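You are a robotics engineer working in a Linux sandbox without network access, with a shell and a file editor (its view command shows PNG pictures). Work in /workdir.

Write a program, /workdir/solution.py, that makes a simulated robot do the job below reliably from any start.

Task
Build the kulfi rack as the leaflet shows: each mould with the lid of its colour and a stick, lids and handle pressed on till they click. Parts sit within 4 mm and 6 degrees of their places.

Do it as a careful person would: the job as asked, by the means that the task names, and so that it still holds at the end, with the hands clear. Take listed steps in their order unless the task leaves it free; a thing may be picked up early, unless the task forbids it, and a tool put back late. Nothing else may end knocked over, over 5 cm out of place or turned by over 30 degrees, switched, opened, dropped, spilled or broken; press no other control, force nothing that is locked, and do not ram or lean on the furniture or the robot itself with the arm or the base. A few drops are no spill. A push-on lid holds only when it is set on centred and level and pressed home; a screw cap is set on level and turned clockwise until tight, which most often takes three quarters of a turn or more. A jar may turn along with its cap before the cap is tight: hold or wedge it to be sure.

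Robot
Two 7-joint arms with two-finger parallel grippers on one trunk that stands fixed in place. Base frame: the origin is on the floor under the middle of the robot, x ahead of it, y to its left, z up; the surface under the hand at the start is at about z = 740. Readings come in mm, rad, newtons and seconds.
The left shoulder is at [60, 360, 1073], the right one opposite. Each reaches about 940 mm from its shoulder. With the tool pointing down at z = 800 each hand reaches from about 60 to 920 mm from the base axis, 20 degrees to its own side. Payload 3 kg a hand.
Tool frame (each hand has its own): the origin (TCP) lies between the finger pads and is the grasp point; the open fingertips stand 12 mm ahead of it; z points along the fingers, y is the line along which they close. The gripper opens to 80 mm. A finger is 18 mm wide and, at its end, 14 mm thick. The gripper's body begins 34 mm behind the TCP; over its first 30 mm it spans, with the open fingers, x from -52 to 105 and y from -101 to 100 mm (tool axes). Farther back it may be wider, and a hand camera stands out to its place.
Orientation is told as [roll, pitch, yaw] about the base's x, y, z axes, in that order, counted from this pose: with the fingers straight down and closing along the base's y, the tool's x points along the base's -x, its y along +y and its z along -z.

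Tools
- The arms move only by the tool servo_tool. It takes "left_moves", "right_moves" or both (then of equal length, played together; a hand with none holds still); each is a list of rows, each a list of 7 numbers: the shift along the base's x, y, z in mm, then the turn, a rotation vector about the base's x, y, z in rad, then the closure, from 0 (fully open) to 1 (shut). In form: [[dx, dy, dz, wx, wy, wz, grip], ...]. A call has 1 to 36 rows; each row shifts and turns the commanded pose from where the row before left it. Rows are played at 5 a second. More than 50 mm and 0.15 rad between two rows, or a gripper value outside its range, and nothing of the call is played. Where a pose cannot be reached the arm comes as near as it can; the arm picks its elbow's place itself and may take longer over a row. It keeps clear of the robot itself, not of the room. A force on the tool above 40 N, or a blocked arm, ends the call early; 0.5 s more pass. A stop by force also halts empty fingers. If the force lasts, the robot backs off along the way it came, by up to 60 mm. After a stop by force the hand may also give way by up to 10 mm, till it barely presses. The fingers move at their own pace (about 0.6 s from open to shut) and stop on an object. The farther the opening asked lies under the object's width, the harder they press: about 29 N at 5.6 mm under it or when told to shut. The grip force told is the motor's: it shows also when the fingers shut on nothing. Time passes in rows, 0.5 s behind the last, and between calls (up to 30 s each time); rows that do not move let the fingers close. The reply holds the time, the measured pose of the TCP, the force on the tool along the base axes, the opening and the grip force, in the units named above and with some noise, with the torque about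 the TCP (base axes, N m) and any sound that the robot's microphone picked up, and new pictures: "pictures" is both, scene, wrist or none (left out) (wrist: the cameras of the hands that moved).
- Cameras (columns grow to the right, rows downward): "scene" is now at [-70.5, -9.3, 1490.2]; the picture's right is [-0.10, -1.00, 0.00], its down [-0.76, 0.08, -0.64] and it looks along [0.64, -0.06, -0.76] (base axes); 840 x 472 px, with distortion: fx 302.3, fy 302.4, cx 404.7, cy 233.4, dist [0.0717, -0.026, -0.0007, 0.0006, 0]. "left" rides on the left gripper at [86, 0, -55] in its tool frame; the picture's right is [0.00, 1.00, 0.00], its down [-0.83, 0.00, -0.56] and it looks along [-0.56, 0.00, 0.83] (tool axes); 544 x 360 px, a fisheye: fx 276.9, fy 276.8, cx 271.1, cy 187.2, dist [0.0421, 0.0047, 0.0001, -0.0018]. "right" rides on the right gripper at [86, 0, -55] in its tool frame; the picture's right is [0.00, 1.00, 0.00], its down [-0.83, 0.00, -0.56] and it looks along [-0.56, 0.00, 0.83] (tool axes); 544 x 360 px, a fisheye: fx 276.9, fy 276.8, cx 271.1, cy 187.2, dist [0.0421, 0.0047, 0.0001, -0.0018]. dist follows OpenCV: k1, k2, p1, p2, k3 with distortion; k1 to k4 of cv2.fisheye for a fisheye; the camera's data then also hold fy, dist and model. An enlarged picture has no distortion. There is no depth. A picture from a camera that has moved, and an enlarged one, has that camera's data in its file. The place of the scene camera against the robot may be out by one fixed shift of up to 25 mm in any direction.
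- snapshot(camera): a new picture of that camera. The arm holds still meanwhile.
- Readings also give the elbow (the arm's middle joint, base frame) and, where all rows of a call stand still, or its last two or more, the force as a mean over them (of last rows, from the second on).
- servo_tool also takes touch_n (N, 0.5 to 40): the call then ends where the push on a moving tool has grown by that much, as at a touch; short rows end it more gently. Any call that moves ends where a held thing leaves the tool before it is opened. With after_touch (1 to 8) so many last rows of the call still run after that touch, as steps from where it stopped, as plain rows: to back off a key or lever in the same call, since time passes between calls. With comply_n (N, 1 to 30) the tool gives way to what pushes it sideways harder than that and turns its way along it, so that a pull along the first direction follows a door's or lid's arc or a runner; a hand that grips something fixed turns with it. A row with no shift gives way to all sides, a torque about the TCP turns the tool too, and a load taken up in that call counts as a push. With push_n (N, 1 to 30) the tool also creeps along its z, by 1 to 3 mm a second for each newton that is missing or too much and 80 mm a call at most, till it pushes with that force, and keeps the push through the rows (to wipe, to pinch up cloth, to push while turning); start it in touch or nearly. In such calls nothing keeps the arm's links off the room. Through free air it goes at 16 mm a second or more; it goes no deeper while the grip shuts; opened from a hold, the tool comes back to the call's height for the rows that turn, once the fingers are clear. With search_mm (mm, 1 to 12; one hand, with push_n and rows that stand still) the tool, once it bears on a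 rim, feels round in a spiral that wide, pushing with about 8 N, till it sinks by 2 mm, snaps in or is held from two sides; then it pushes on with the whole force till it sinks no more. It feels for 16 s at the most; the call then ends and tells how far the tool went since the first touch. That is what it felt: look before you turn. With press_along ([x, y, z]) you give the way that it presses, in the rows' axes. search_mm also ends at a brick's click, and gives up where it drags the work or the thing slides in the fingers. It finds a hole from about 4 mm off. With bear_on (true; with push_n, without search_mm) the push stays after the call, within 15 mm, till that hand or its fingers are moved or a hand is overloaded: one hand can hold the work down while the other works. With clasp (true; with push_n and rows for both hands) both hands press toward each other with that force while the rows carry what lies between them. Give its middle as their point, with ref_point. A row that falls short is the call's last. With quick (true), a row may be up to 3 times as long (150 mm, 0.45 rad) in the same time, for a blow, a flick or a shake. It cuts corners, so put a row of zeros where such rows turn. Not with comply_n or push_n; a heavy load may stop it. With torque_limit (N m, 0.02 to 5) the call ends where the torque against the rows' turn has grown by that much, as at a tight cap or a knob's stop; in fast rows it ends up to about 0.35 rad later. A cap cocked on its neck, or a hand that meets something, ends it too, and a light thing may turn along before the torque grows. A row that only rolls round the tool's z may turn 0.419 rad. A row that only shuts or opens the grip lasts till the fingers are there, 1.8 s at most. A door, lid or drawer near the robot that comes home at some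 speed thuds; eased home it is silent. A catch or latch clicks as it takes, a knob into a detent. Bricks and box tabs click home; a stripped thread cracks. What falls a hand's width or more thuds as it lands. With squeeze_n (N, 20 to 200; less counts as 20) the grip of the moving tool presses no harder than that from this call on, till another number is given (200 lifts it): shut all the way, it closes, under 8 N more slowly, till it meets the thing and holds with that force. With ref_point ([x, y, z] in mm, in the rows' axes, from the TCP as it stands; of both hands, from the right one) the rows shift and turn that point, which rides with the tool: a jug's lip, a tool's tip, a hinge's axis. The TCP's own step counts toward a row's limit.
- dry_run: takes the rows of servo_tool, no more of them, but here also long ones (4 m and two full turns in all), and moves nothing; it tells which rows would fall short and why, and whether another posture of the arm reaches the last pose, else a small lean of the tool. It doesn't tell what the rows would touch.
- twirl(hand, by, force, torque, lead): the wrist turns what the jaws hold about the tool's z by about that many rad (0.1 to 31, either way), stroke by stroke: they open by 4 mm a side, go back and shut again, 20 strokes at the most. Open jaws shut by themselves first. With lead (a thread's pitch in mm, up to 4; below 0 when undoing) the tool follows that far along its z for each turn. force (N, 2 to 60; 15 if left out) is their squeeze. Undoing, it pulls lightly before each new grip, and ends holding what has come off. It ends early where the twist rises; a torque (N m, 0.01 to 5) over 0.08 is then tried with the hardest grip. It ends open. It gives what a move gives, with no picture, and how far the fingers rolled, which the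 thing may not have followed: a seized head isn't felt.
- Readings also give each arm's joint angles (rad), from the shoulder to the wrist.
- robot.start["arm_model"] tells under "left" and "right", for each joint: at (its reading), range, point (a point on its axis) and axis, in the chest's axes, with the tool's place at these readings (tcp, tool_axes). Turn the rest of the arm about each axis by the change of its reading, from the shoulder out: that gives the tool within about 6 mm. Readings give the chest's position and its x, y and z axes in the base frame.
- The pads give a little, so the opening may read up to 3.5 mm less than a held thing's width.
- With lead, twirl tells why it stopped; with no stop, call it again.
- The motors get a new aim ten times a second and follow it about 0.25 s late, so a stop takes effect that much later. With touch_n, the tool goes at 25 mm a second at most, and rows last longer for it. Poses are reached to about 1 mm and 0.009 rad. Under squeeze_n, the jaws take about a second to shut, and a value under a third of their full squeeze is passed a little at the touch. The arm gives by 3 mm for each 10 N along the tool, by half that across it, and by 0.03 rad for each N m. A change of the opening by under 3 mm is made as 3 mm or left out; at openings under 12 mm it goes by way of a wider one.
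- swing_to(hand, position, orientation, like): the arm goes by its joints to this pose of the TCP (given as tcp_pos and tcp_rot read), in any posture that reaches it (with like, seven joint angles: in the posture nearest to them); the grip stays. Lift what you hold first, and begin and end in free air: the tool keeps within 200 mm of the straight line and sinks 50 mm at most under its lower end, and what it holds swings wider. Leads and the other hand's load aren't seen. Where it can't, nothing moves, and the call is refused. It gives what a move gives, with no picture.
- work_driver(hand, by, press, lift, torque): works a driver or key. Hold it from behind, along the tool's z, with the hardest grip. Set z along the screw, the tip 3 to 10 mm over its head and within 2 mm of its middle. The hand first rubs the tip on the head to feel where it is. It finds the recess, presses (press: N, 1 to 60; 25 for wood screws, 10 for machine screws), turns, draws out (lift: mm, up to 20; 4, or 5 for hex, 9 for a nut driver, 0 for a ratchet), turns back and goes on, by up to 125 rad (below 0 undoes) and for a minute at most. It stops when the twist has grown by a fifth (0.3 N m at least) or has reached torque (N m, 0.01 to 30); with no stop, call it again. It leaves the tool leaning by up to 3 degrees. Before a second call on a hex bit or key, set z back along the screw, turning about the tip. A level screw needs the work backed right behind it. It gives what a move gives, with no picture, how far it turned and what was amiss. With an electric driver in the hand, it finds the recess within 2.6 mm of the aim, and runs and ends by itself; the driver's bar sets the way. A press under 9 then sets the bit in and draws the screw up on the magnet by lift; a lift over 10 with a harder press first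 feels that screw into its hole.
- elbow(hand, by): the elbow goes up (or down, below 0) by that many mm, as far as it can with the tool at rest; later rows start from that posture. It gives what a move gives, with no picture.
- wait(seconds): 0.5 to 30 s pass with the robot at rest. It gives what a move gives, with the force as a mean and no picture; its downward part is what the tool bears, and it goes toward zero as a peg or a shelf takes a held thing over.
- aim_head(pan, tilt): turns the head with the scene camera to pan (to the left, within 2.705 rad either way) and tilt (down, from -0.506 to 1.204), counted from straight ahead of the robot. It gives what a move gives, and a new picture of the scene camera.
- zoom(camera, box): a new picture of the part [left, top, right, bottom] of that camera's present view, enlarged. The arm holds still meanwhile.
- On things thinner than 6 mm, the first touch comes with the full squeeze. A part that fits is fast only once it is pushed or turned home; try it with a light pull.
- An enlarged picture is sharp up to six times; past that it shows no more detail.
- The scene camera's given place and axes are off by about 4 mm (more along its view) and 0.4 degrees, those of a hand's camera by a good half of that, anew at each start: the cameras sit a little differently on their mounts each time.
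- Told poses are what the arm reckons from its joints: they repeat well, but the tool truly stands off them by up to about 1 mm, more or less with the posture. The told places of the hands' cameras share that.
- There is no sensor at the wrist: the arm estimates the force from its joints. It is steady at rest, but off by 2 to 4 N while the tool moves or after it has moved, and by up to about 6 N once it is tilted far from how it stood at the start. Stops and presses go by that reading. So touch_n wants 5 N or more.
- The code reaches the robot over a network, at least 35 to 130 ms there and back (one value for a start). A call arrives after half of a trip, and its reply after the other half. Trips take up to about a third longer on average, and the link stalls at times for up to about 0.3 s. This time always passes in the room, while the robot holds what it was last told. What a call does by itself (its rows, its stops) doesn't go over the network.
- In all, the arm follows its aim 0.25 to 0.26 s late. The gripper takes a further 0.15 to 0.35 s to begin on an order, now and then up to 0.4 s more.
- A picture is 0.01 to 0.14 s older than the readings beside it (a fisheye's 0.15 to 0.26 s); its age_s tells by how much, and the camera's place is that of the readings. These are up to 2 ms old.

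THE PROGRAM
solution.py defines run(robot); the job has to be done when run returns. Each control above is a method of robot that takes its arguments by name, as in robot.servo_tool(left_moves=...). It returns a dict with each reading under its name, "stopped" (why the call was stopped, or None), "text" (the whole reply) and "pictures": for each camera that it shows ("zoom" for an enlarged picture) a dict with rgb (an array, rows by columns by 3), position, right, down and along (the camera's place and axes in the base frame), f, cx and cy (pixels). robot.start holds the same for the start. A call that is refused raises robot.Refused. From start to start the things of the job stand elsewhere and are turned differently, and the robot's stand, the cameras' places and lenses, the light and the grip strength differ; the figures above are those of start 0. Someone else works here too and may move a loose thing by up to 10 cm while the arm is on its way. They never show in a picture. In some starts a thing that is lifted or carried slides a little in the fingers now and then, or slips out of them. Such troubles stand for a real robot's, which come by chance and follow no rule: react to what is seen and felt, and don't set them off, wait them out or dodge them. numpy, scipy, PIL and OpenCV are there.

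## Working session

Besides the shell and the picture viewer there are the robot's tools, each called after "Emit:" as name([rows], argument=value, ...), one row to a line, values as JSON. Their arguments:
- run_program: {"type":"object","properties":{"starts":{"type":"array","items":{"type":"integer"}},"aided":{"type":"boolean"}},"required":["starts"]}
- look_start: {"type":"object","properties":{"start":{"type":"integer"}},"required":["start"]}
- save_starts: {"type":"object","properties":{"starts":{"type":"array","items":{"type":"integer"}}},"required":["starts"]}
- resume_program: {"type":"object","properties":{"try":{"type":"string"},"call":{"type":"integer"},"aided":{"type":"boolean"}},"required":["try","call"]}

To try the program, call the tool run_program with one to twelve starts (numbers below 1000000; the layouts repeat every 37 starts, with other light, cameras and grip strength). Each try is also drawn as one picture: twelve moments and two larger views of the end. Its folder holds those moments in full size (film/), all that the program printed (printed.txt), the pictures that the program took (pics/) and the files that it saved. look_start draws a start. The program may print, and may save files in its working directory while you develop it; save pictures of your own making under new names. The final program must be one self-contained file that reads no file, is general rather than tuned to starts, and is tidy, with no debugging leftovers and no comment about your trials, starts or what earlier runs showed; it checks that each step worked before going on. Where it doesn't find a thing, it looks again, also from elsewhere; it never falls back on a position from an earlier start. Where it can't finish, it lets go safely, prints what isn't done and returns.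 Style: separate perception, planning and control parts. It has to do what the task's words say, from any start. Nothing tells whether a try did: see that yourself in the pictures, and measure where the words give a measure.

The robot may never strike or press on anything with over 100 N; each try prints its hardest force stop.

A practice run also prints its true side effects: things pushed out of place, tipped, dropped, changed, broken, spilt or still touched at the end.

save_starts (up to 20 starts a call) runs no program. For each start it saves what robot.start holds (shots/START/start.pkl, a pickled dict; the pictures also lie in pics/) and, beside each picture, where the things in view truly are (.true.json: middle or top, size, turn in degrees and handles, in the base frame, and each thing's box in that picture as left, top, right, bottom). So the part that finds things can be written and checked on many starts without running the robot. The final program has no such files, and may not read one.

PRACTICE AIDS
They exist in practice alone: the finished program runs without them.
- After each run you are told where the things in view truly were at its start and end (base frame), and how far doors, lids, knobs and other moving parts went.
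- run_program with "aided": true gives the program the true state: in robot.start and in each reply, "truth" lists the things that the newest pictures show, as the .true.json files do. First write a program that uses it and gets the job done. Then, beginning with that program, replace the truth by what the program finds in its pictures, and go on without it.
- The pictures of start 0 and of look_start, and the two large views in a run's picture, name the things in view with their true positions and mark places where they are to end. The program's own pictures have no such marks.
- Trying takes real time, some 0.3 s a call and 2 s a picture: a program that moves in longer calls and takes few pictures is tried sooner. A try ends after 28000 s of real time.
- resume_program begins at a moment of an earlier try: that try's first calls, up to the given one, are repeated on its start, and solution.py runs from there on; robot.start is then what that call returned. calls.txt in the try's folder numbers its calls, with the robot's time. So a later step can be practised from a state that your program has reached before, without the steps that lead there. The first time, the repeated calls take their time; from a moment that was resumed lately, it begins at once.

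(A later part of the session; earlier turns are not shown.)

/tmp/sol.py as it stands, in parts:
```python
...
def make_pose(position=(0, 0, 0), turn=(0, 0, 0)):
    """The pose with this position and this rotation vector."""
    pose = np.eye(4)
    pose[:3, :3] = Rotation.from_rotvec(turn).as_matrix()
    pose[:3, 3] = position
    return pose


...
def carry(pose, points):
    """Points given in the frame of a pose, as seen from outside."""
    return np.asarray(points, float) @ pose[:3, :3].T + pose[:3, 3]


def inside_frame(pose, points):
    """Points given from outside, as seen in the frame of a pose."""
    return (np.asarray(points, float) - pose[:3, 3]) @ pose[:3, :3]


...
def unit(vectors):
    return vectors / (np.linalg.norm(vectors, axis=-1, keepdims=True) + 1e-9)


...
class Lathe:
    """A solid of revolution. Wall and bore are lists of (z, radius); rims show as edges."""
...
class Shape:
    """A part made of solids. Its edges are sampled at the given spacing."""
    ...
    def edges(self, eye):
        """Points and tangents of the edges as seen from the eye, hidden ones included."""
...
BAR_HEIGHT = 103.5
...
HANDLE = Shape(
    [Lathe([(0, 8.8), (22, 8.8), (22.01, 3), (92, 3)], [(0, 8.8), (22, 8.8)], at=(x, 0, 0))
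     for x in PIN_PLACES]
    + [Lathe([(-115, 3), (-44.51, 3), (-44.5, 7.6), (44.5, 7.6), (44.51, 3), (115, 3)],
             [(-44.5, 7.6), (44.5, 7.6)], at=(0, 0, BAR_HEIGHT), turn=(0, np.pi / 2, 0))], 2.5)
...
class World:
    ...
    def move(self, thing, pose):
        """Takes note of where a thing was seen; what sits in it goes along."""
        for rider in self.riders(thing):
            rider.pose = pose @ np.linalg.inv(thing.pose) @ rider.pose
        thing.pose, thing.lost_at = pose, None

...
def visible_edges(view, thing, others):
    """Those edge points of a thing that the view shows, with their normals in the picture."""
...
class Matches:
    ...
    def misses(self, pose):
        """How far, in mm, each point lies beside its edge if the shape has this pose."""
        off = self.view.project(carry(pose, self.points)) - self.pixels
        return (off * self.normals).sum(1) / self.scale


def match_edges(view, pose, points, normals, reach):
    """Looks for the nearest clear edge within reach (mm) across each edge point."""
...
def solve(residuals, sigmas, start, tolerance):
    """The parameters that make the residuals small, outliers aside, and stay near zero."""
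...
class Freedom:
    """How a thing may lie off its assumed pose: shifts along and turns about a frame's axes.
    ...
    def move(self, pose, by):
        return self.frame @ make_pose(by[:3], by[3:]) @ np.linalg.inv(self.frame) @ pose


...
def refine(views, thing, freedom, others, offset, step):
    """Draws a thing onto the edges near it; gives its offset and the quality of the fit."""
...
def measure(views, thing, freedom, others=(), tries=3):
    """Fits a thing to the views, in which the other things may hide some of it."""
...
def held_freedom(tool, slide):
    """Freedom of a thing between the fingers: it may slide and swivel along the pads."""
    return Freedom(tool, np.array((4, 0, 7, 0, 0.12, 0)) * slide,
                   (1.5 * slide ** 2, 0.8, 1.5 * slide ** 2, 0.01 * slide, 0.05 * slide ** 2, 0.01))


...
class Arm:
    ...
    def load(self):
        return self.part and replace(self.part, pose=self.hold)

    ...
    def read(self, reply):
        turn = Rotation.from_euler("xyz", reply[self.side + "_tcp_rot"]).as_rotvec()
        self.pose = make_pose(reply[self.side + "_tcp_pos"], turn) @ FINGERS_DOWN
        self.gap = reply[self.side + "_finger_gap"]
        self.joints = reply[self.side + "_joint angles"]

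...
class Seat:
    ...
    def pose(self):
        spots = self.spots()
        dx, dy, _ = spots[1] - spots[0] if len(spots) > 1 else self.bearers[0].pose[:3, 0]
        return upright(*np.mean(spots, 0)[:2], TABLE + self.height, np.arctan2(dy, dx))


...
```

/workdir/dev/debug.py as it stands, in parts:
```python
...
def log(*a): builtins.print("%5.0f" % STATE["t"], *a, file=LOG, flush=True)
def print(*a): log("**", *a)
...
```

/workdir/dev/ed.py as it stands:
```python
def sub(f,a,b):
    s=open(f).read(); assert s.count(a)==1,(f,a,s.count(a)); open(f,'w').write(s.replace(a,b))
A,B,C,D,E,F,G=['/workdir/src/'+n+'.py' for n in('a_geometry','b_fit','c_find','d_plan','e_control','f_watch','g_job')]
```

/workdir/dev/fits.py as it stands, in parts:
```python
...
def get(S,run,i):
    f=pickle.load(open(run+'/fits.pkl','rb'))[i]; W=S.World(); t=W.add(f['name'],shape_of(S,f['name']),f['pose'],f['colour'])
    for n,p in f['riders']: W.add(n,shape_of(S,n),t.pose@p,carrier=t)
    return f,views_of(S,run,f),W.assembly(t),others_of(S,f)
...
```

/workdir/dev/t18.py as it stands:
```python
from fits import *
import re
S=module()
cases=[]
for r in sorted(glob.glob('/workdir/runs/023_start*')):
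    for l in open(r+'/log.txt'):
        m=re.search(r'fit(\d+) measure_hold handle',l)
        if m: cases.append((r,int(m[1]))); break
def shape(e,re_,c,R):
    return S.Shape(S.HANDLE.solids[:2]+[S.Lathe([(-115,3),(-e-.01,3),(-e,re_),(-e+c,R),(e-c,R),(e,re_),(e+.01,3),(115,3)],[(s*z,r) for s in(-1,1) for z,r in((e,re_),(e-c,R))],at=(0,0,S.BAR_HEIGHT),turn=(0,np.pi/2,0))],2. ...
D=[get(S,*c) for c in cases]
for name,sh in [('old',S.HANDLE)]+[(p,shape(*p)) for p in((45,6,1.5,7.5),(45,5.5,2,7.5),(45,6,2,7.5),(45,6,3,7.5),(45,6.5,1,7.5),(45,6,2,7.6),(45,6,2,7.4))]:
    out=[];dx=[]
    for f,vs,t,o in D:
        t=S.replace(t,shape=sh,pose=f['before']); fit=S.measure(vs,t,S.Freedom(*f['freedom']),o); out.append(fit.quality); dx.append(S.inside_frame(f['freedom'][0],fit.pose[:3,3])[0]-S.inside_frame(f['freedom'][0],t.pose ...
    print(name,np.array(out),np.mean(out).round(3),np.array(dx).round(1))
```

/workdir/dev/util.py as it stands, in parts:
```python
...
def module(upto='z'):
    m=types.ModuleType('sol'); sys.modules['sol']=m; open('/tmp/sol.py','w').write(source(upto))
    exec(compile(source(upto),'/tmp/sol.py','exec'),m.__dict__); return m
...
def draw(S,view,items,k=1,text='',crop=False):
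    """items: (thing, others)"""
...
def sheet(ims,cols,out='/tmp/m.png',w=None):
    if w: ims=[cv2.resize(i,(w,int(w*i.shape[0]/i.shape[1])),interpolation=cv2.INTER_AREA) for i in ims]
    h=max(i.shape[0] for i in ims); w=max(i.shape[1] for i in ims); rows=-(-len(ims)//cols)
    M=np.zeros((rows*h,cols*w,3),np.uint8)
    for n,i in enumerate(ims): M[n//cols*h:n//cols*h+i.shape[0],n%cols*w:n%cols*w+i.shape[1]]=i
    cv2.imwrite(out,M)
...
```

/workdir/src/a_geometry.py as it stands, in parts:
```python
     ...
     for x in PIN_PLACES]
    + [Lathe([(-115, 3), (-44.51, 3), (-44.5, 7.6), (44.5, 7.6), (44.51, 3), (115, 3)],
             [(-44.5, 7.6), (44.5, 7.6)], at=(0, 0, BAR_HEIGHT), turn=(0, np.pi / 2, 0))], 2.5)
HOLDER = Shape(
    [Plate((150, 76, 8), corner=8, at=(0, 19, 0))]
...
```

View /tmp/m.png

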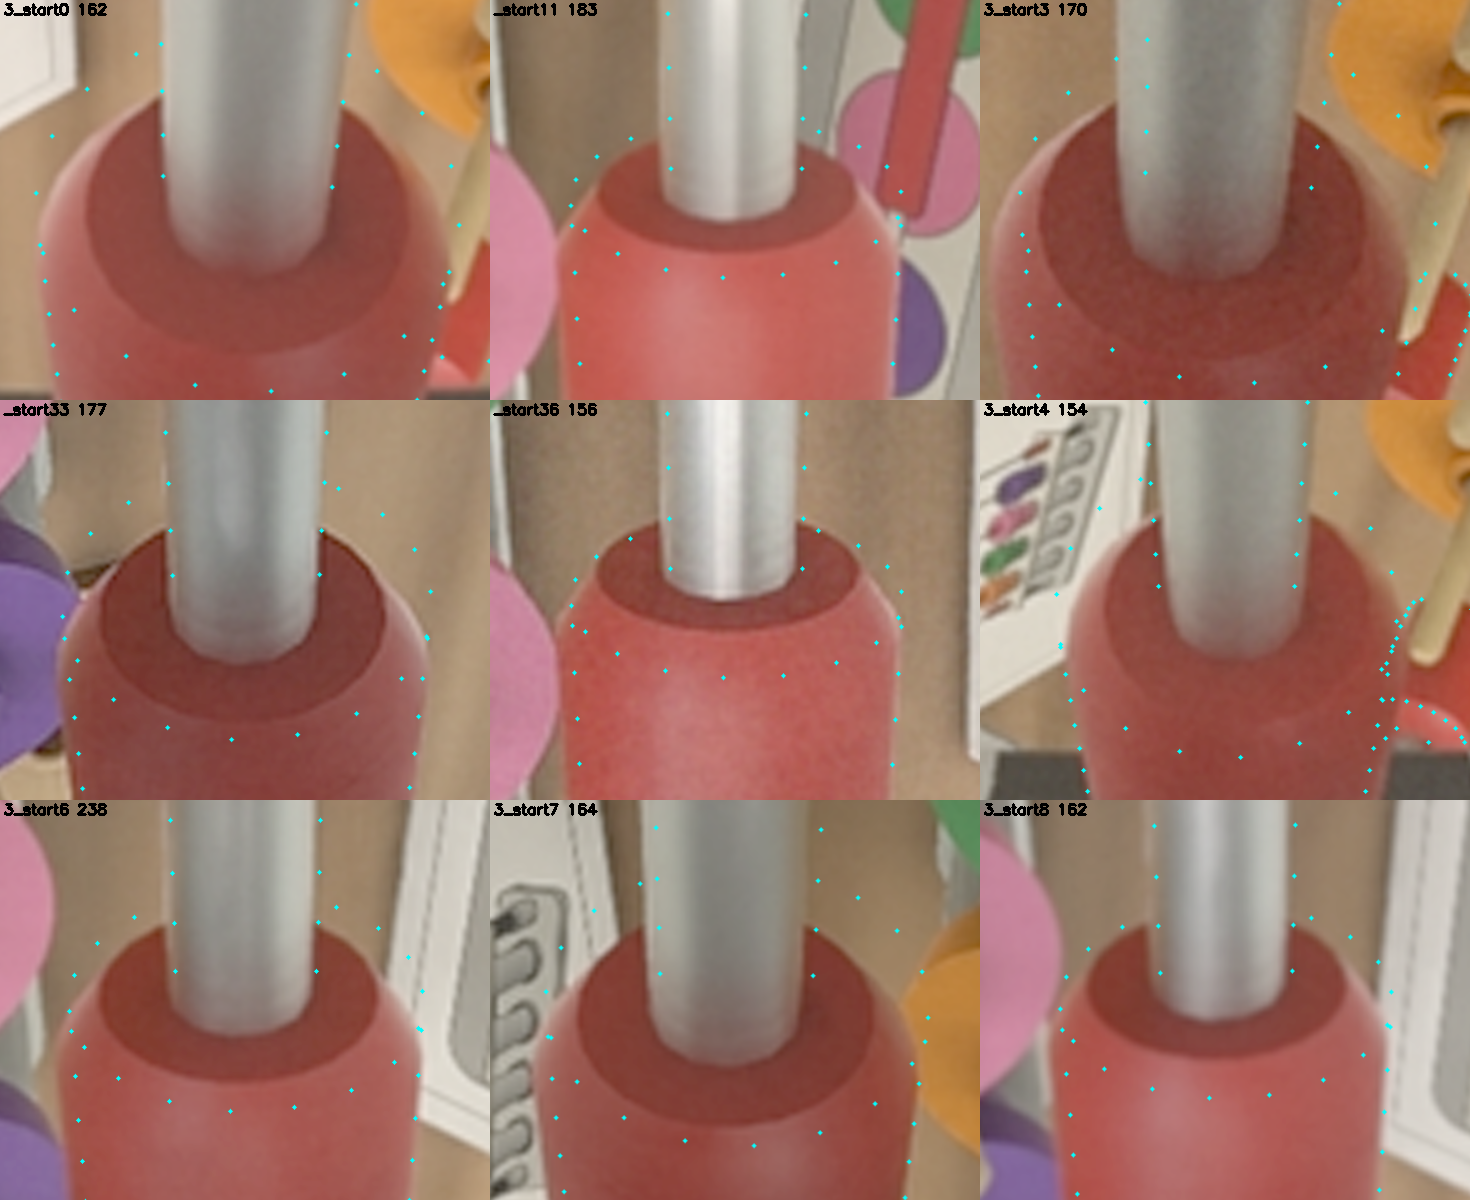

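```bash
cd /workdir/dev; python3 - <<'EOF'
exec(open('t18.py').read().split('def shape')[0])
def shape(e,re_,c,R):
    return S.Shape(S.HANDLE.solids[:2]+[S.Lathe([(-115,3),(-e-.01,3),(-e,re_),(-e+c,R),(e-c,R),(e,re_),(e+.01,3),(115,3)],[(s*e,r) for s in(-1,1) for r in(re_,3.05)],at=(0,0,S.BAR_HEIGHT),turn=(0,np.pi/2,0))],2.5)
D=[get(S,*c) for c in cases]
for name,sh in [(p,shape(*p)) for p in((45,5.5,3,7.6),(45,5.3,3,7.6),(45,5.7,3,7.6),(45,5.5,3,7.75),(45,5.5,3,7.5))]:
  for k in (1,3):
    out=[];dx=[]
    for f,vs,t,o in D:
        t=S.replace(t,shape=sh,pose=f['before']); fit=S.measure(vs,t,S.held_freedom(f['freedom'][0],k),o); out.append(fit.quality); dx.append(S.inside_frame(f['freedom'][0],fit.pose[:3,3])[0]-S.inside_frame(f['freedom'][0],t.pose[:3,3])[0])
    print(name,k,np.array(out),np.mean(out).round(3),np.array(dx).round(1))
EOF
cd ..; awk '/STEP deck/{f=1} /STEP orange mould/{exit} f{print}' runs/023_start6/log.txt | grep -v " find " | cut -c1-210 | head -60
```

```text
(45, 5.5, 3, 7.6) 1 [0.7  0.59 0.48 0.57 0.64 0.61 0.55 0.66 0.54 0.56] 0.592 [ 0.2 -0.5 -0.4  0.2  0.1  0.9 -0.4 -0.3  1.1 -0.2]
(45, 5.5, 3, 7.6) 3 [0.73 0.76 0.75 0.6  0.79 0.68 0.67 0.69 0.58 0.57] 0.682 [ 1.1 -0.3  1.5  1.1  0.1  2.   2.9  1.3  2.8 -0.2]
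(45, 5.3, 3, 7.6) 1 [0.69 0.57 0.54 0.55 0.63 0.64 0.54 0.63 0.52 0.55] 0.585 [ 0.4 -0.5  0.1  0.2  0.1  0.7 -0.4 -0.4  1.1 -0.2]
(45, 5.3, 3, 7.6) 3 [0.7  0.74 0.74 0.58 0.76 0.67 0.65 0.67 0.57 0.55] 0.664 [ 1.3 -0.3  1.5  1.2  0.1  2.   3.   1.4  3.  -0.2]
(45, 5.7, 3, 7.6) 1 [0.71 0.61 0.48 0.59 0.66 0.62 0.58 0.69 0.56 0.59] 0.609 [ 0.3 -0.5 -0.6  0.2  0.1  0.8 -0.3 -0.3  1.1 -0.2]
(45, 5.7, 3, 7.6) 3 [0.73 0.78 0.77 0.62 0.8  0.69 0.68 0.71 0.59 0.59] 0.695 [ 0.9 -0.3  1.3  0.9  0.1  1.8  2.3  1.3  2.5 -0.2]
(45, 5.5, 3, 7.75) 1 [0.73 0.66 0.74 0.63 0.71 0.71 0.64 0.71 0.59 0.62] 0.675 [-0.1 -0.5  0.3  0.   0.1  0.8  1.  -0.4  1.  -0.2]
(45, 5.5, 3, 7.75) 3 [0.72 0.78 0.79 0.63 0.71 0.71 0.69 0.74 0.43 0.49] 0.669 [ 0.6 -0.5  0.8  0.3  0.1  1.2  2.   0.5 -0.3 -0.3]
(45, 5.5, 3, 7.5) 1 [0.69 0.55 0.48 0.52 0.64 0.56 0.52 0.59 0.5  0.53] 0.558 [ 0.4 -0.5 -0.4  0.3  0.1  0.6 -0.7 -0.7  1.6 -0.2]
(45, 5.5, 3, 7.5) 3 [0.72 0.74 0.75 0.61 0.76 0.65 0.65 0.68 0.56 0.53] 0.665 [ 1.5 -0.3  1.9  1.1  0.2  2.4  3.4  1.9  3.6 -0.2]
  231 STEP deck r-24:19 [505.3  56.9 764.5]
  235    #105 r 13  [504.3  56.4 872.5] [  0.3 -24.4 -41.1] F [-0.6 -0.7  2. ] gap 49.8
  235  fit114 sight deck q0.80 d [0.5 0.5 0.7] lean 0.1 dyaw -0.0 ERR [0.8 0.4 1.2] tilt 0
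  238    #107 r 8  [506.   57.4 787.7] [  0.3 -24.4 -41.1] F [ 0.2 -0.1  2.2] gap 30.0
  240    #108 r 5 {'touch_n': 10} [506.   57.3 764.4] [  0.3 -24.4 -41.1] F [-1.3  0.2  1.7] gap 30.0
  241    #109 r 2  [505.7  57.4 764.5] [  0.3 -24.4 -41.1] F [-1.3  0.3  1.8] gap 30.0
  242    #110 r 3  [505.7  57.4 764.5] [  0.3 -24.4 -41.1] F [-1.3  0.3  1.7] gap 14.2
  244    #111 r 7  [505.6  57.2 813.2] [  0.3 -24.4 -41.1] F [-0.2  0.7 -2.7] gap 14.2
  252    #113 r 36  [566.9  -3.9 888.7] [  0.  -24.6  61.4] F [ 0.4  0.5 -0.7] gap 13.9
  259    #114 r 30  [613.4 -48.8 852.5] [  0.  -24.3 139.3] F [-0.8  1.1  1.2] gap 13.9
  259  fit115 measure_hold deck q0.69 d [-0.   0.  -0.9] lean 7.8 dyaw -0.0 ERR [-0.5  0.1  5.3] tilt 3
  259  fit116 sight post q0.64 d [-0.5  0.8 -0.2] lean 0.0 dyaw 0.0 ERR [ 0.2  1.5 -0.1] tilt 0
  259  fit117 sight post q0.71 d [-3.1  1.5 -0.2] lean 0.0 dyaw 0.0 ERR [-0.9  0.7 -0.2] tilt 0
  261    #117 r 5  [611.2 -48.1 827.9] [ -0.1 -32.3 139. ] F [ 0.6 -0.9  1.8] gap 13.9
  262    #118 r 2  [611.2 -48.3 827.4] [  0.1 -32.3 138.9] F [ 0.5 -0.9  2.6] gap 13.9
  266    #119 r 15 {'touch_n': 9} [612.1 -49.  809.6] [ -1.  -32.1 139.5] F [-0.8  1.4  0.6] gap 13.9 stopped in row 14 (right hand): TOUCH
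  283    #120 r 3 {'push_n': 12, 'search_mm': 4, 'press_along': [0, 0, -1]} [611.2 -45.8 810.1] [ -0.9 -31.8 139.6] F [ 2.3 -4.9  6.4] gap 13.9 the right tool went since the first touch: [-1.1, 3.3, 0.7]
  283 ** deck: the deck does not go in
  285    #121 r 7  [608.5 -43.6 848.9] [ -0.6 -32.2 139.4] F [ 1.1 -0.4 -0.9] gap 13.9
  286    #123 r 4  [611.7 -48.5 852.9] [ -0.6 -32.2 139.5] F [-1.5 -0.4 -0.8] gap 13.9
  286  fit118 measure_hold deck q0.44 d [-0.   0.   1.2] lean 0.6 dyaw 0.0 ERR [ 0.6 -0.4  5.9] tilt 10
  286  fit119 measure_hold deck q0.95 d [ 11.7 -10.  -10.7] lean 6.7 dyaw 0.1 ERR [ 12.5 -10.6  -5.9] tilt 10
  286  fit120 sight post q0.72 d [-0.1  1.2 -0.1] lean 0.0 dyaw -0.0 ERR [ 0.   2.7 -0.3] tilt 0
  286  fit121 sight post q0.73 d [-0.5 -0.5 -0. ] lean 0.0 dyaw -0.0 ERR [-2.4  1.2 -0.2] tilt 0
  289    #126 r 4  [600.3 -38.9 839.6] [ -1.2 -38.7 139.9] F [ 2.2 -0.1  1.4] gap 13.9
  291    #127 r 15 {'touch_n': 9} [601.3 -38.8 833.2] [ -1.1 -38.3 139.8] F [ 1.4 -0.1 -0.7] gap 13.9 stopped in row 7 (right hand): TOUCH
  308    #128 r 3 {'push_n': 12, 'search_mm': 4, 'press_along': [0, 0, -1]} [600.7 -41.9 831.2] [ -0.7 -38.  140. ] F [ 4.9 -3.3  6.9] gap 13.9 the right tool went since the first touch: [-1.4, -3.1, -2.0]
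  308 ** deck: the deck does not go in
  310    #129 r 6  [597.1 -39.5 860.7] [ -0.4 -38.4 139.9] F [ 0.  -0.7 -1.3] gap 13.9
  311    #131 r 4  [600.8 -39.5 865.6] [ -1.3 -38.8 139.6] F [ 0.   0.5 -0.7] gap 13.9
  311  fit122 measure_hold deck q0.96 d [ 0.4 -0.2  1.3] lean 0.7 dyaw -0.0 ERR [11.8 -9.8 -6.6] tilt 16
  311  fit123 sight post q0.74 d [-0.3  1.   0.1] lean 0.0 dyaw -0.0 ERR [-0.3  3.6 -0.2] tilt 0
  311  fit124 sight post q0.65 d [-0.5 -0.   0.1] lean 0.0 dyaw -0.0 ERR [-2.9  1.2 -0.1] tilt 0
  313    #134 r 4  [600.  -38.1 837.6] [ -0.6 -38.6 139.2] F [ 0.4 -0.5  0.4] gap 13.9
  315    #135 r 14 {'touch_n': 9} [600.1 -37.6 832.9] [ -0.6 -38.3 139.1] F [-1.2 -0.1  0.4] gap 13.9 stopped in row 6 (right hand): TOUCH
  332    #136 r 3 {'push_n': 12, 'search_mm': 4, 'press_along': [0, 0, -1]} [598.8 -40.7 831.3] [ -0.5 -37.2 139.4] F [ 5.9 -1.7  7.7] gap 13.9 the right tool went since the first touch: [-2.5, -3.2, -1.4]
  332 ** deck: the deck does not go in
  334    #137 r 5  [594.5 -38.7 859.7] [ -0.2 -37.6 139.2] F [ 0.6 -2.1 -3.1] gap 13.9
  336    #138 r 24 {'touch_n': 8} [594.8 -38.3 833.3] [ -0.3 -37.6 139.4] F [ 1.  -0.8  1.6] gap 13.9 stopped in row 7 (right hand): TOUCH
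  338    #139 r 3  [594.8 -38.4 833.2] [ -0.3 -37.6 139.4] F [ 1.  -0.7  1.1] gap 30.0
  341    #140 r 13  [ 594.6  -39.1 1130.2] [ -0.3 -37.6 139.4] F [ 1.   0.8 -0.5] gap 30.0
  341 ** locate deck [606.  -47.8 822.4]
  344    #141 wait
  348    #143 r 18  [598.8 -87.5 975.5] [ 0.2 -0.3 80.2] F [-0.6  0.5  1.9] gap 79.5
  348  fit125 guess deck q0.28 d [-12.   11.8  -0.1] lean 0.8 dyaw -0.1 ERR [ 29.  -23.   71.2] tilt 167
  348  fit126 guess deck q0.27 d [-80.3 -50.5  -0.1] lean 0.8 dyaw 2.1 ERR [-39.3 -85.3  71.2] tilt 167
  359    #146 r 6  [559. -51. 975.] [ 0.1 -0.2 79.7] F [0.4 1.8 0.9] gap 79.5
  359  fit139 inspect deck q0.39 d [-0.5  0.2  0. ] lean 0.0 dyaw 0.4 ERR [ 0.2  1.7 -6.1] tilt 167
  364    #149 r 16  [595.3 -36.9 974.9] [  0.1  -0.3 139.7] F [-0.1  1.  -0.5] gap 79.5
  364  fit140 confirm deck q0.34 d [-0.4 -0.9  0.1] lean 0.0 dyaw 0.0 ERR [-0.2  0.8 -6. ] tilt 167
  364  fit141 confirm deck q0.56 d [-0.6 -0.3  6. ] lean 8.2 dyaw 0.7 ERR [-0.2  1.3 -0. ] tilt 167
  364 ** located deck True [564.6 -11.5 750.9] lean 8
  364  fit142 sight handle q0.65 d [ 0.7  0.6 -0.2] lean 0.1 dyaw 0.0
  364  fit143 sight base q0.47 d [ 0.9 -1.7 -0.5] lean 0.3 dyaw -0.3 ERR [ 2.4 -1.8 -0.6] tilt 0
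  364 STEP deck r-28/:10 [564.6 -11.5 750.9]
  370    #154 r 8  [581.  -25.4 862.3] [  0.3 -19.8 139.1] F [0.  0.4 1.2] gap 49.5
  370  fit144 sight deck q0.55 d [-1.3  1.   0.1] lean 8.2 dyaw 0.1 ERR [-1.5  2.3  0.1] tilt 167
  372    #156 r 5  [579.7 -25.1 815.7] [  0.3 -19.8 139.2] F [1.4 0.4 1.8] gap 29.7
  375    #157 r 13 {'touch_n': 10} [563.2 -10.2 755.2] [  0.3 -19.7 139.1] F [ 0.9 -0.2  1.8] gap 29.7
  377    #158 r 5 {'touch_n': 6} [563.4 -10.3 754.9] [  0.2 -19.7 139.1] F [ 0.3 -0.6  2.5] gap 29.7 stopped in row 4 (right hand): TOUCH
```

```bash
cd /workdir; grep CAL runs/023_start35/log.txt; awk '/STEP left post/{f=1} /STEP deck/{exit} f{print}' runs/023_start35/log.txt | cut -c1-230 | head -60
```

```text
   77 CAL right [ 1.  -1.8  1.7] [ 0.1  0.  -0. ] head [ 2.  -5.6 -0.8]
  123 CAL left [0.2 0.9 0.5] [-0.1  0.1  0. ] head [ 1.7 -6.  -0.8]
  147 STEP left post l-21:11 [542.2 108.9 781.9]
  156    #61 l 12  [541.7 109.6 837.4] [ -0.2 -21.2 -10.5] F [1.3 1.4 0. ] gap 50.0
  156  fit110 sight post q0.81 d [ 1.7 -0.5 -0.1] lean 0.1 dyaw -0.0 ERR [ 0.8 -0.2 -0.3] tilt 0
  158    #63 l 2  [543.6 108.9 837.6] [ -0.2 -21.2 -10.5] F [0.9 1.5 0.1] gap 36.0
  160    #64 l 10 {'touch_n': 10} [543.9 109.6 788.4] [ -0.2 -21.2 -10.5] F [ 2.   0.8 -0.4] gap 36.0
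  161    #65 l 2  [543.9 109.6 788.5] [ -0.2 -21.2 -10.5] F [2.2 0.7 0. ] gap 36.0
  162    #66 l 2  [544.  108.6 788.7] [ -0.2 -21.2 -10.5] F [3.  0.8 0.2] gap 36.0
  164    #67 l 3  [544.  108.5 788.7] [  0.3 -20.9 -10.7] F [2.4 0.2 0.3] gap 17.9
  166    #68 l 7  [544.1 109.4 835.2] [  0.3 -20.9 -10.7] F [ 0.6 -0.8 -1.4] gap 17.9
  174    #70 l 36  [495.9 461.2 836. ] [   0.6  -20.9 -111.8] F [ 2.1 -0.4  0.7] gap 17.9
  175    #71 l 1  [495.9 461.3 836.3] [   0.6  -20.9 -111.8] F [ 2.1 -0.7  0.6] gap 17.9
  175  fit111 measure_hold post q0.77 d [-0.3 -1.   0.3] lean 1.0 dyaw -0.0 ERR [-0.3 -1.5  0.6] tilt 1
  175  fit112 sight base q0.67 d [ 0.4 -0.5  0.4] lean 0.0 dyaw 0.1 ERR [-0.1 -0.4  0.2] tilt 0
  177    #73 l 3  [496.1 461.2 813. ] [  -0.1  -20.3 -111.6] F [ 2.3 -0.6  1.1] gap 17.9
  178    #74 l 2  [497.2 461.5 813.1] [  -0.1  -20.3 -111.6] F [ 2.1 -0.7  1.2] gap 17.9
  179    #75 l 2  [497.  461.5 813.1] [   0.3  -20.  -111.8] F [ 1.9 -0.7  1.1] gap 17.9
  181    #76 l 14 {'touch_n': 9} [495.9 460.8 803.4] [   0.3  -20.2 -111.8] F [ 0.5 -3.6  1.4] gap 17.9 stopped in row 7 (left hand): TOUCH
  199    #77 l 3 {'push_n': 12, 'search_mm': 4, 'press_along': [0, 0, -1]} [492.2 458.6 790.3] [   0.1  -18.5 -111.4] F [ 7.8 -3.6  7.5] gap 17.9 the left tool went since the first touch: [-4.0, -2.4, -0.6]
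  200    #78 l 2  [492.1 458.6 790.3] [   0.2  -18.4 -111.4] F [ 9.1 -3.7  4.4] gap 17.9
  202    #79 l 3  [492.2 458.8 790.4] [   0.2  -18.4 -111.4] F [ 1.2 -1.1  0.1] gap 35.9
  204    #80 l 7  [489.1 459.  836.8] [  -0.5  -18.9 -110.7] F [ 1.2 -0.6 -0.4] gap 35.9
  206    #81 l 2  [492.3 458.5 839.1] [   0.1  -18.3 -111.7] F [1.4 0.  0. ] gap 35.9
  206  fit113 sees_in_place post q0.84 d [-3.6 -1.8 -0. ] lean 0.5 dyaw 0.0 ERR [-0.2 -0.9 -0. ] tilt 0
  206 STEP right post l-28:8 [547.9  37.2 781.9]
  215    #84 l 30  [547.9  37.1 836.6] [ -0.1 -27.7   4.7] F [ 1.6 -0.3 -0.1] gap 50.0
  215  fit114 sight post q0.78 d [ 1.  -0.4 -0.1] lean 0.1 dyaw -0.0 ERR [-0.2  0.2 -0.1] tilt 0
  216    #86 l 2  [549.   36.4 836.8] [  0.  -28.2   4.6] F [ 0.9  0.4 -0.3] gap 35.9
  219    #87 l 10 {'touch_n': 10} [548.9  36.7 787.5] [  0.  -28.2   4.6] F [ 2.1  1.2 -0.5] gap 35.9
  220    #88 l 2  [548.8  36.5 787.6] [  0.  -28.2   4.6] F [ 2.3  1.2 -0.6] gap 35.9
  222    #89 l 3  [548.8  36.5 787.6] [  0.  -28.2   4.6] F [ 2.1  1.2 -0.3] gap 18.0
  224    #90 l 7  [548.9  36.8 835.8] [  0.  -28.2   4.6] F [ 1.3  0.  -1. ] gap 18.0
  232    #92 l 36  [563.5 226.2 910. ] [  0.  -28.2 -96.6] F [ 2.9 -1.7  0.9] gap 18.0
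  234    #93 l 7  [563.2 226.7 834. ] [  0.  -28.2 -96.5] F [ 2.1 -1.2  0.8] gap 18.0
  234  fit115 measure_hold post q0.73 d [-0.1 -1.6  0.1] lean 1.0 dyaw -0.0 ERR [ 0.1 -2.   0.4] tilt 0
  234  fit116 sight base q0.70 d [-0.6 -0.8 -0.1] lean 0.0 dyaw 0.5 ERR [ 0.3 -0.2  0.1] tilt 0
  236    #95 l 3  [563.7 227.8 811.8] [  0.  -27.  -96.1] F [ 2.3 -1.4 -1.2] gap 18.0
  238    #96 l 14 {'touch_n': 9} [563.4 226.2 803. ] [  0.  -27.2 -96.1] F [ 3.7 -3.2  1.1] gap 18.0 stopped in row 7 (left hand): TOUCH
  240    #97 l 3 {'push_n': 12, 'search_mm': 4, 'press_along': [0, 0, -1]} [564.1 225.9 789.9] [ -0.6 -27.  -95.8] F [ 3.  -2.4  1.1] gap 18.0 the left tool went since the first touch: [0.4, -0.2, -13.0] stopped in row 3 (left han
  241    #98 l 2  [564.  225.9 789.9] [ -0.5 -27.  -95.8] F [ 3.1 -2.2  0.4] gap 18.0
  243    #99 l 3  [564.  225.9 789.9] [ -0.5 -27.  -95.8] F [ 3.1 -2.5  0.7] gap 36.0
  245    #100 l 7  [563.9 225.9 839.3] [ -0.5 -27.  -95.8] F [ 1.8 -1.8  0. ] gap 36.0
  246    #101 l 2  [564.  225.8 839.3] [ -0.5 -27.  -95.8] F [ 1.9 -1.8 -0.3] gap 36.0
  246  fit117 sees_in_place post q0.87 d [ 0.  -0.1 -0.4] lean 0.3 dyaw 0.0 ERR [-0.2 -1.4 -0.4] tilt 0
  254    #104 l 27  [ 360.6  460.1 1399.9] [ 0.  -0.2  0.1] F [ 0.7 -0.9  0.1] gap 36.0
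```

```bash
cd /workdir/dev; python3 - <<'EOF'
from ed import *
sub(A,'''    + [Lathe([(-115, 3), (-44.51, 3), (-44.5, 7.6), (44.5, 7.6), (44.51, 3), (115, 3)],
             [(-44.5, 7.6), (44.5, 7.6)], at=(0, 0, BAR_HEIGHT), turn=(0, np.pi / 2, 0))], 2.5)
''','''    + [Lathe([(0, 7.75), (42, 7.75), (45, 5.6), (45.01, 3), (115, 3)], [(45, 5.6), (45, 3.05)],
             at=(0, 0, BAR_HEIGHT), turn=(0, side * np.pi / 2, 0)) for side in (-1, 1)], 2.5)
''')
EOF
cat > bias.py <<'EOF'
import pickle,glob,sys,re,numpy as np,collections
np.set_printoptions(precision=2,suppress=True,linewidth=200)
R=collections.defaultdict(list)
for pat in sys.argv[1:]:
  for r in sorted(glob.glob(f'/workdir/runs/{pat}_start*')):
    F=pickle.load(open(r+'/fits.pkl','rb'))
    for l in open(r+'/log.txt'):
        m=re.match(r'\s*\d+\s+fit(\d+) (\S+) (.*?) q([\d.]+) d .*ERR \[(.*?)\]',l)
        if not m or m[2] not in('sight','measure_hold','sees_in_place'): continue
        f=F[int(m[1])]; e=np.array(m[5].split(),float)
        if np.linalg.norm(e)>6: continue
        d=f['pose'][:3,3]-f['cams'][0][:3,3]; el=np.degrees(np.arctan2(-d[2],np.hypot(*d[:2]))); d[2]=0; d/=np.linalg.norm(d)
        R[m[3].split()[-1],m[2],f['pose'][2,3]>795 or (m[3]=='post' and f['pose'][2,3]>749)].append((e@d,np.cross(d,e)[2],e[2],el))
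for k in sorted(R):
    a=np.array(R[k]); print('%-6s %-14s %d n%3d'%(*k,len(a)),'away,side,z,elev',a.mean(0),'sd',a.std(0))
EOF
python3 bias.py 023; python3 - <<'EOF'
from fits import *
S=module(); ims=[]
for i in (115,118,119):
    f,vs,t,o=get(S,'/workdir/runs/023_start6',i)
    for v in vs: ims.append(draw(S,v,[(t,o)],2,'%d q%.2f'%(i,f['q'])))
sheet([ims[i] for i in (0,2,4,1,3,5)],3,w=490)
EOF
```

```text
base   sight          0 n 37 away,side,z,elev [-0.02 -0.02 -0.25 51.3 ] sd [ 0.95  0.76  0.19 16.62]
deck   measure_hold   1 n 14 away,side,z,elev [ 0.07  0.18  0.74 12.69] sd [0.71 0.35 2.04 4.07]
deck   sees_in_place  0 n  1 away,side,z,elev [ 2.4   0.42  4.1  54.31] sd [0. 0. 0. 0.]
deck   sees_in_place  1 n 10 away,side,z,elev [-0.04  0.06  0.42 53.32] sd [0.57 0.57 0.26 2.28]
deck   sight          0 n 25 away,side,z,elev [ 0.28  0.15  0.32 51.74] sd [0.79 0.5  0.46 3.99]
deck   sight          1 n 50 away,side,z,elev [ 0.01 -0.01  0.38 63.3 ] sd [ 0.55  0.68  0.13 10.93]
lid    measure_hold   1 n 40 away,side,z,elev [-1.2   0.03  0.55 37.46] sd [0.55 0.5  0.43 7.35]
lid    sees_in_place  1 n 40 away,side,z,elev [-1.32 -0.03  1.   54.38] sd [0.61 0.53 0.39 4.78]
lid    sight          0 n 89 away,side,z,elev [-0.38 -0.09  0.69 57.51] sd [0.63 0.76 0.07 7.1 ]
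lid    sight          1 n 51 away,side,z,elev [-0.53 -0.08  0.12 67.15] sd [0.75 0.63 0.04 7.94]
mould  measure_hold   1 n 43 away,side,z,elev [ 0.34 -0.1   0.26 59.77] sd [ 0.65  0.46  0.48 10.62]
mould  sees_in_place  0 n 42 away,side,z,elev [-0.05 -0.04  0.9  68.14] sd [0.7  0.51 0.57 7.43]
mould  sight          0 n132 away,side,z,elev [ 0.18 -0.15  0.61 63.93] sd [0.61 0.6  0.2  8.53]
post   measure_hold   1 n 27 away,side,z,elev [ 1.69  0.16  0.11 31.02] sd [0.7  0.42 0.36 7.84]
post   sees_in_place  0 n  3 away,side,z,elev [ 0.88  0.76 -0.53 43.69] sd [0.43 0.68 0.19 4.32]
post   sees_in_place  1 n 24 away,side,z,elev [ 0.91 -0.05 -0.17 48.83] sd [0.57 0.47 0.24 5.33]
post   sight          0 n 28 away,side,z,elev [ 1.14  0.08 -0.39 47.26] sd [0.74 0.51 0.27 5.61]
post   sight          1 n 26 away,side,z,elev [ 1.07 -0.28 -0.17 37.15] sd [1.31 0.73 0.16 2.13]
stick  measure_hold   1 n 40 away,side,z,elev [ 0.31  0.1  -0.27 62.63] sd [0.94 0.5  0.79 2.32]
stick  sees_in_place  0 n 40 away,side,z,elev [-0.32 -0.04 -0.14 68.62] sd [0.75 0.57 0.48 1.79]
stick  sight          0 n 41 away,side,z,elev [-0.36  0.05  0.04 68.12] sd [1.33 0.67 0.58 1.71]
```

View /tmp/m.png

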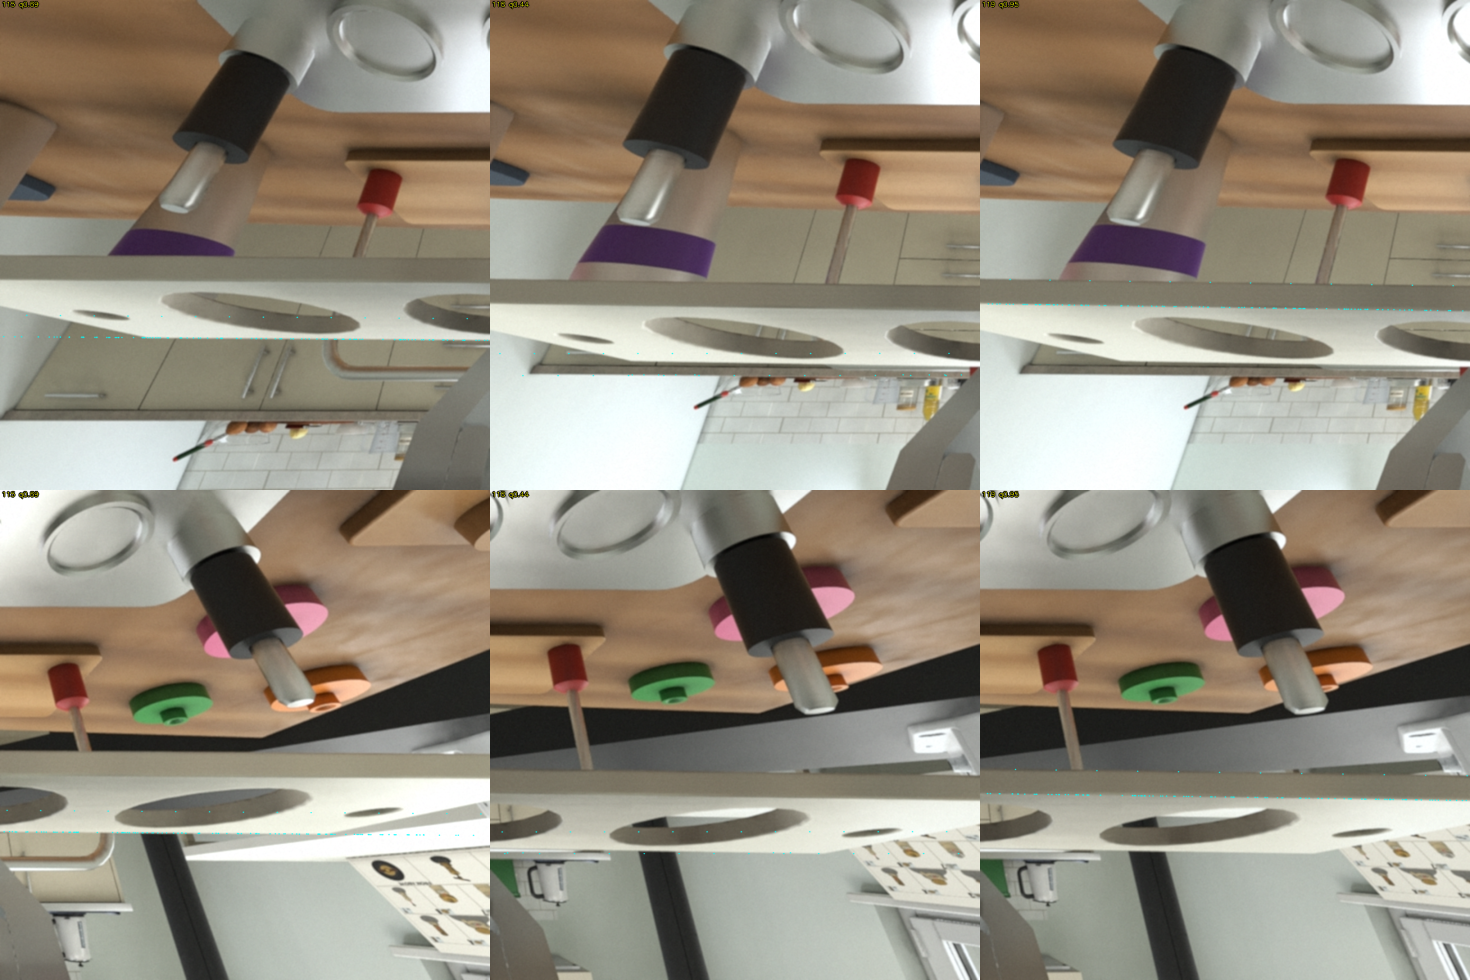

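```bash
cd /workdir/dev; cat > t20.py <<'EOF'
from fits import *
import re,random
S=module('c')
def cases(key,n=14):
    R={}
    for r in sorted(glob.glob('/workdir/runs/023_start*')):
        for l in open(r+'/log.txt'):
            m=re.match(r'\s*\d+\s+fit(\d+) (sight|measure_hold|sees_in_place) (.*?) q.*ERR',l)
            if m and m[3].endswith(key): R.setdefault(m[2],[]).append((r,int(m[1])))
    random.seed(1); return {k:[get(S,*c) for c in random.sample(v,min(n,len(v)))] for k,v in R.items()}
def test(D,sh,zc):
    s=''
    for k,L in D.items():
        a=[]
        for f,vs,t,o in L:
            t=S.replace(t,shape=sh,pose=f['before']); fit=S.measure(vs,t,S.Freedom(*f['freedom']),o,tries=2)
            e=S.carry(fit.pose,(0,0,zc))-f['truth']['centre']; d=(t.middle-vs[0].eye)*(1,1,0); a.append((fit.quality,e@S.unit(d),e[2]))
        a=np.array(a); s+=' %s q%.3f away %.2f±%.2f z %.2f |'%(k[:7],a[:,0].mean(),a[:,1].mean(),a[:,1].std(),a[:,2].mean())
    return s
if sys.argv[1]=='post':
    D=cases('post')
    for r,z0,z1,rp in((9,16,48,4),(8.8,16,48,4),(8.85,16,48,3.85),(9,16,47.5,4),(9,16.5,48,4),(9,15.5,47.5,4),(8.85,16,47.5,4)):
        sh=S.Shape([S.Lathe([(0,5.5),(0.6,6),(z0,6),(z0+.01,r),(z1,r),(z1+.01,rp),(64,rp),(68,1.5)],[(0.3,5.8),(z0,r),(z1,r)])],1.5)
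        print((r,z0,z1,rp),test(D,sh,34),flush=True)
else:
    D=cases('lid')
    for r,h,rk,hk,zb in((23.5,12,7.5,19,17.1),(23.75,12,7.5,19,17.1),(23.7,12.3,7.5,19,17.1),(23.7,12,7.7,19,17.1),(23.7,12,7.5,19.5,17.1),(23.7,12,7.5,19,None),(23.7,11.7,7.5,19,17.1)):
        sh=S.Shape([S.Lathe([(0,r),(h,r),(h+.01,rk),(hk,rk)],[(0,r),(h,r),(hk,rk)]+([(zb,3.1)] if zb else []),bore=[(17.1,3.1),(hk,5)])],2)
        print((r,h,rk,hk,zb),test(D,sh,9.5),flush=True)
EOF
(OMP_NUM_THREADS=1 python3 t20.py post > /tmp/a.txt &  OMP_NUM_THREADS=1 python3 t20.py lid > /tmp/b.txt; wait); cat /tmp/a.txt /tmp/b.txt
```

```text
(9, 16, 48, 4)  sight q0.793 away 1.23±0.80 z -0.24 | measure q0.786 away 1.83±0.58 z 0.20 | sees_in q0.846 away 0.83±0.54 z -0.21 |
(8.8, 16, 48, 4)  sight q0.696 away 0.72±0.80 z -0.11 | measure q0.734 away 1.39±0.56 z 0.24 | sees_in q0.789 away -0.87±0.66 z 0.86 |
(8.85, 16, 48, 3.85)  sight q0.698 away 0.86±0.80 z -0.13 | measure q0.722 away 1.44±0.55 z 0.24 | sees_in q0.787 away -0.45±0.63 z 0.63 |
(9, 16, 47.5, 4)  sight q0.791 away 1.48±0.89 z -0.12 | measure q0.797 away 1.01±0.56 z 0.72 | sees_in q0.841 away 0.63±0.49 z 0.33 |
(9, 16.5, 48, 4)  sight q0.814 away 0.92±0.78 z -0.21 | measure q0.785 away 1.05±0.55 z 0.23 | sees_in q0.843 away 0.59±0.49 z -0.13 |
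(9, 15.5, 47.5, 4)  sight q0.807 away 1.84±0.90 z -0.16 | measure q0.759 away 1.76±0.61 z 0.68 | sees_in q0.842 away 0.88±0.54 z 0.24 |
(8.85, 16, 47.5, 4)  sight q0.701 away 0.79±1.05 z -0.09 | measure q0.787 away 0.70±0.56 z 0.75 | sees_in q0.832 away -0.40±0.49 z 1.06 |
(23.5, 12, 7.5, 19, 17.1)  sight q0.529 away -0.69±0.88 z 0.45 | measure q0.643 away -1.36±0.46 z 0.57 | sees_in q0.716 away -1.43±0.65 z 0.97 |
(23.75, 12, 7.5, 19, 17.1)  sight q0.726 away -0.87±0.83 z 0.45 | measure q0.650 away -0.77±0.53 z 0.16 | sees_in q0.724 away -0.65±0.65 z -0.03 |
(23.7, 12.3, 7.5, 19, 17.1)  sight q0.693 away -1.01±0.85 z 0.43 | measure q0.622 away -0.88±0.57 z 0.05 | sees_in q0.696 away -0.73±0.71 z -0.14 |
(23.7, 12, 7.7, 19, 17.1)  sight q0.678 away -0.92±0.81 z 0.48 | measure q0.633 away -0.93±0.49 z 0.27 | sees_in q0.701 away -0.80±0.67 z 0.15 |
(23.7, 12, 7.5, 19.5, 17.1)  sight q0.733 away -0.88±0.80 z 0.48 | measure q0.668 away -0.72±0.65 z -0.02 | sees_in q0.741 away -0.96±0.57 z 0.14 |
(23.7, 12, 7.5, 19, None)  sight q0.713 away -0.90±0.84 z 0.49 | measure q0.647 away -0.94±0.56 z 0.16 | sees_in q0.720 away -0.96±0.59 z 0.10 |
(23.7, 11.7, 7.5, 19, 17.1)  sight q0.705 away -0.71±0.82 z 0.50 | measure q0.704 away -0.86±0.49 z 0.37 | sees_in q0.766 away -0.89±0.61 z 0.46 |
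```

```bash
cd /workdir/dev; cat > t21.py <<'EOF'
exec(open('t20.py').read().split("if sys.argv[1]")[0])
key=sys.argv[1]
if key=='lid':
    zc=9.5; p=np.array([23.75,23.75,0,12,7.5,19,3.1,17.1])
    mk=lambda p:S.Shape([S.Lathe([(p[2],p[0]),(p[3],p[1]),(p[3]+.01,p[4]),(p[5],p[4])],[(p[2],p[0]),(p[3],p[1]),(p[5],p[4]),(p[7],p[6])],bore=[(p[7],p[6]),(p[5],5)])],2)
else:
    zc=34; p=np.array([9,16,48,4,6,0.3,5.8])
    mk=lambda p:S.Shape([S.Lathe([(0,5.5),(0.6,p[4]),(p[1],p[4]),(p[1]+.01,p[0]),(p[2],p[0]),(p[2]+.01,p[3]),(64,p[3]),(68,1.5)],[(p[5],p[6]),(p[1],p[0]),(p[2],p[0])])],1.5)
D=[(k,*c) for k,L in cases(key,30).items() for c in L]
for it in range(3):
    sh=mk(p); H=np.eye(len(p))/0.5**2; g=np.zeros(len(p)); Q=[]
    for k,f,vs,t,o in D:
        t=S.replace(t,shape=sh); v=vs[0]; fr=S.Freedom(S.make_pose(t.middle),(1,1,0,0,0,0),(2,2,1,.01,.01,.001))
        off,q=S.refine([v],t,fr,o,np.zeros(6),0.8)[:2]; t=S.replace(t,pose=fr.move(t.pose,off)); Q.append(q)
        P,n=S.visible_edges(v,t,o); m=S.match_edges(v,t.pose,P,n,0.5); r=m.misses(t.pose)
        eye=S.inside_frame(t.pose,v.eye); A0=sh.edges(eye)[0]; idx=S.cKDTree(A0).query(P)[1]; J=[]
        for i in range(len(p)):
            dp=p.copy(); dp[i]+=1e-5; A=mk(dp).edges(eye)[0]
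            J.append((S.replace(m,points=A[idx]).misses(t.pose)-r)/1e-5 if len(A)==len(A0) else r*0)
        fr=S.Freedom(S.make_pose(S.carry(t.pose,(0,0,zc))),0,0)
        K=[(m.misses(fr.move(t.pose,1e-4*e))-r)/1e-4 for e in np.eye(6)[:5]]
        w=m.weights/(1+(r/0.3)**2)/0.5; J=np.array(J).T*w[:,None]; K=np.array(K).T*w[:,None]; r=r*w
        c=np.array(f['truth']['centre'],float)
        if key=='lid' and abs(c[2]-749.5)<1: c[2]=749.5
        e=S.carry(t.pose,(0,0,zc))-c; sg=np.array([.7,.7,.5,.01,.01]); ax=t.pose[:3,2]
        K=np.vstack([K,np.diag(1/sg)]); J=np.vstack([J,np.zeros((5,len(p)))]); r=np.r_[r,np.r_[e,-ax[1],ax[0]]/sg]
        Pm=np.eye(len(r))-K@np.linalg.pinv(K); H+=J.T@Pm@J; g+=J.T@Pm@r
    p=p-np.linalg.solve(H,g); print(key,np.mean(Q).round(3),p,flush=True)
print(test(cases(key),mk(p),zc))
EOF
(OMP_NUM_THREADS=1 python3 t21.py post > /tmp/a.txt &  OMP_NUM_THREADS=1 python3 t21.py lid > /tmp/b.txt; wait); cat /tmp/a.txt /tmp/b.txt
```

```text
post 0.824 [ 8.91 16.85 48.21  3.99  5.96  1.17  5.58]
post 0.828 [ 8.91 16.92 48.24  4.    5.96  1.19  5.59]
post 0.828 [ 8.91 16.93 48.25  4.    5.96  1.17  5.62]
 sight q0.818 away 0.24±0.68 z -0.15 | measure q0.791 away 0.43±0.55 z 0.01 | sees_in q0.846 away -0.18±0.47 z 0.12 |
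lid 0.701 [23.94 23.95  0.   11.33  7.5  19.04  3.02 17.09]
lid 0.811 [23.98 23.99  0.12 11.17  7.51 19.14  3.01 17.15]
lid 0.822 [23.99 23.99  0.15 11.15  7.51 19.15  3.   17.15]
 sight q0.872 away -0.42±0.81 z 0.36 | measure q0.875 away -0.23±0.52 z 0.14 | sees_in q0.857 away -0.14±0.63 z -0.23 |
```

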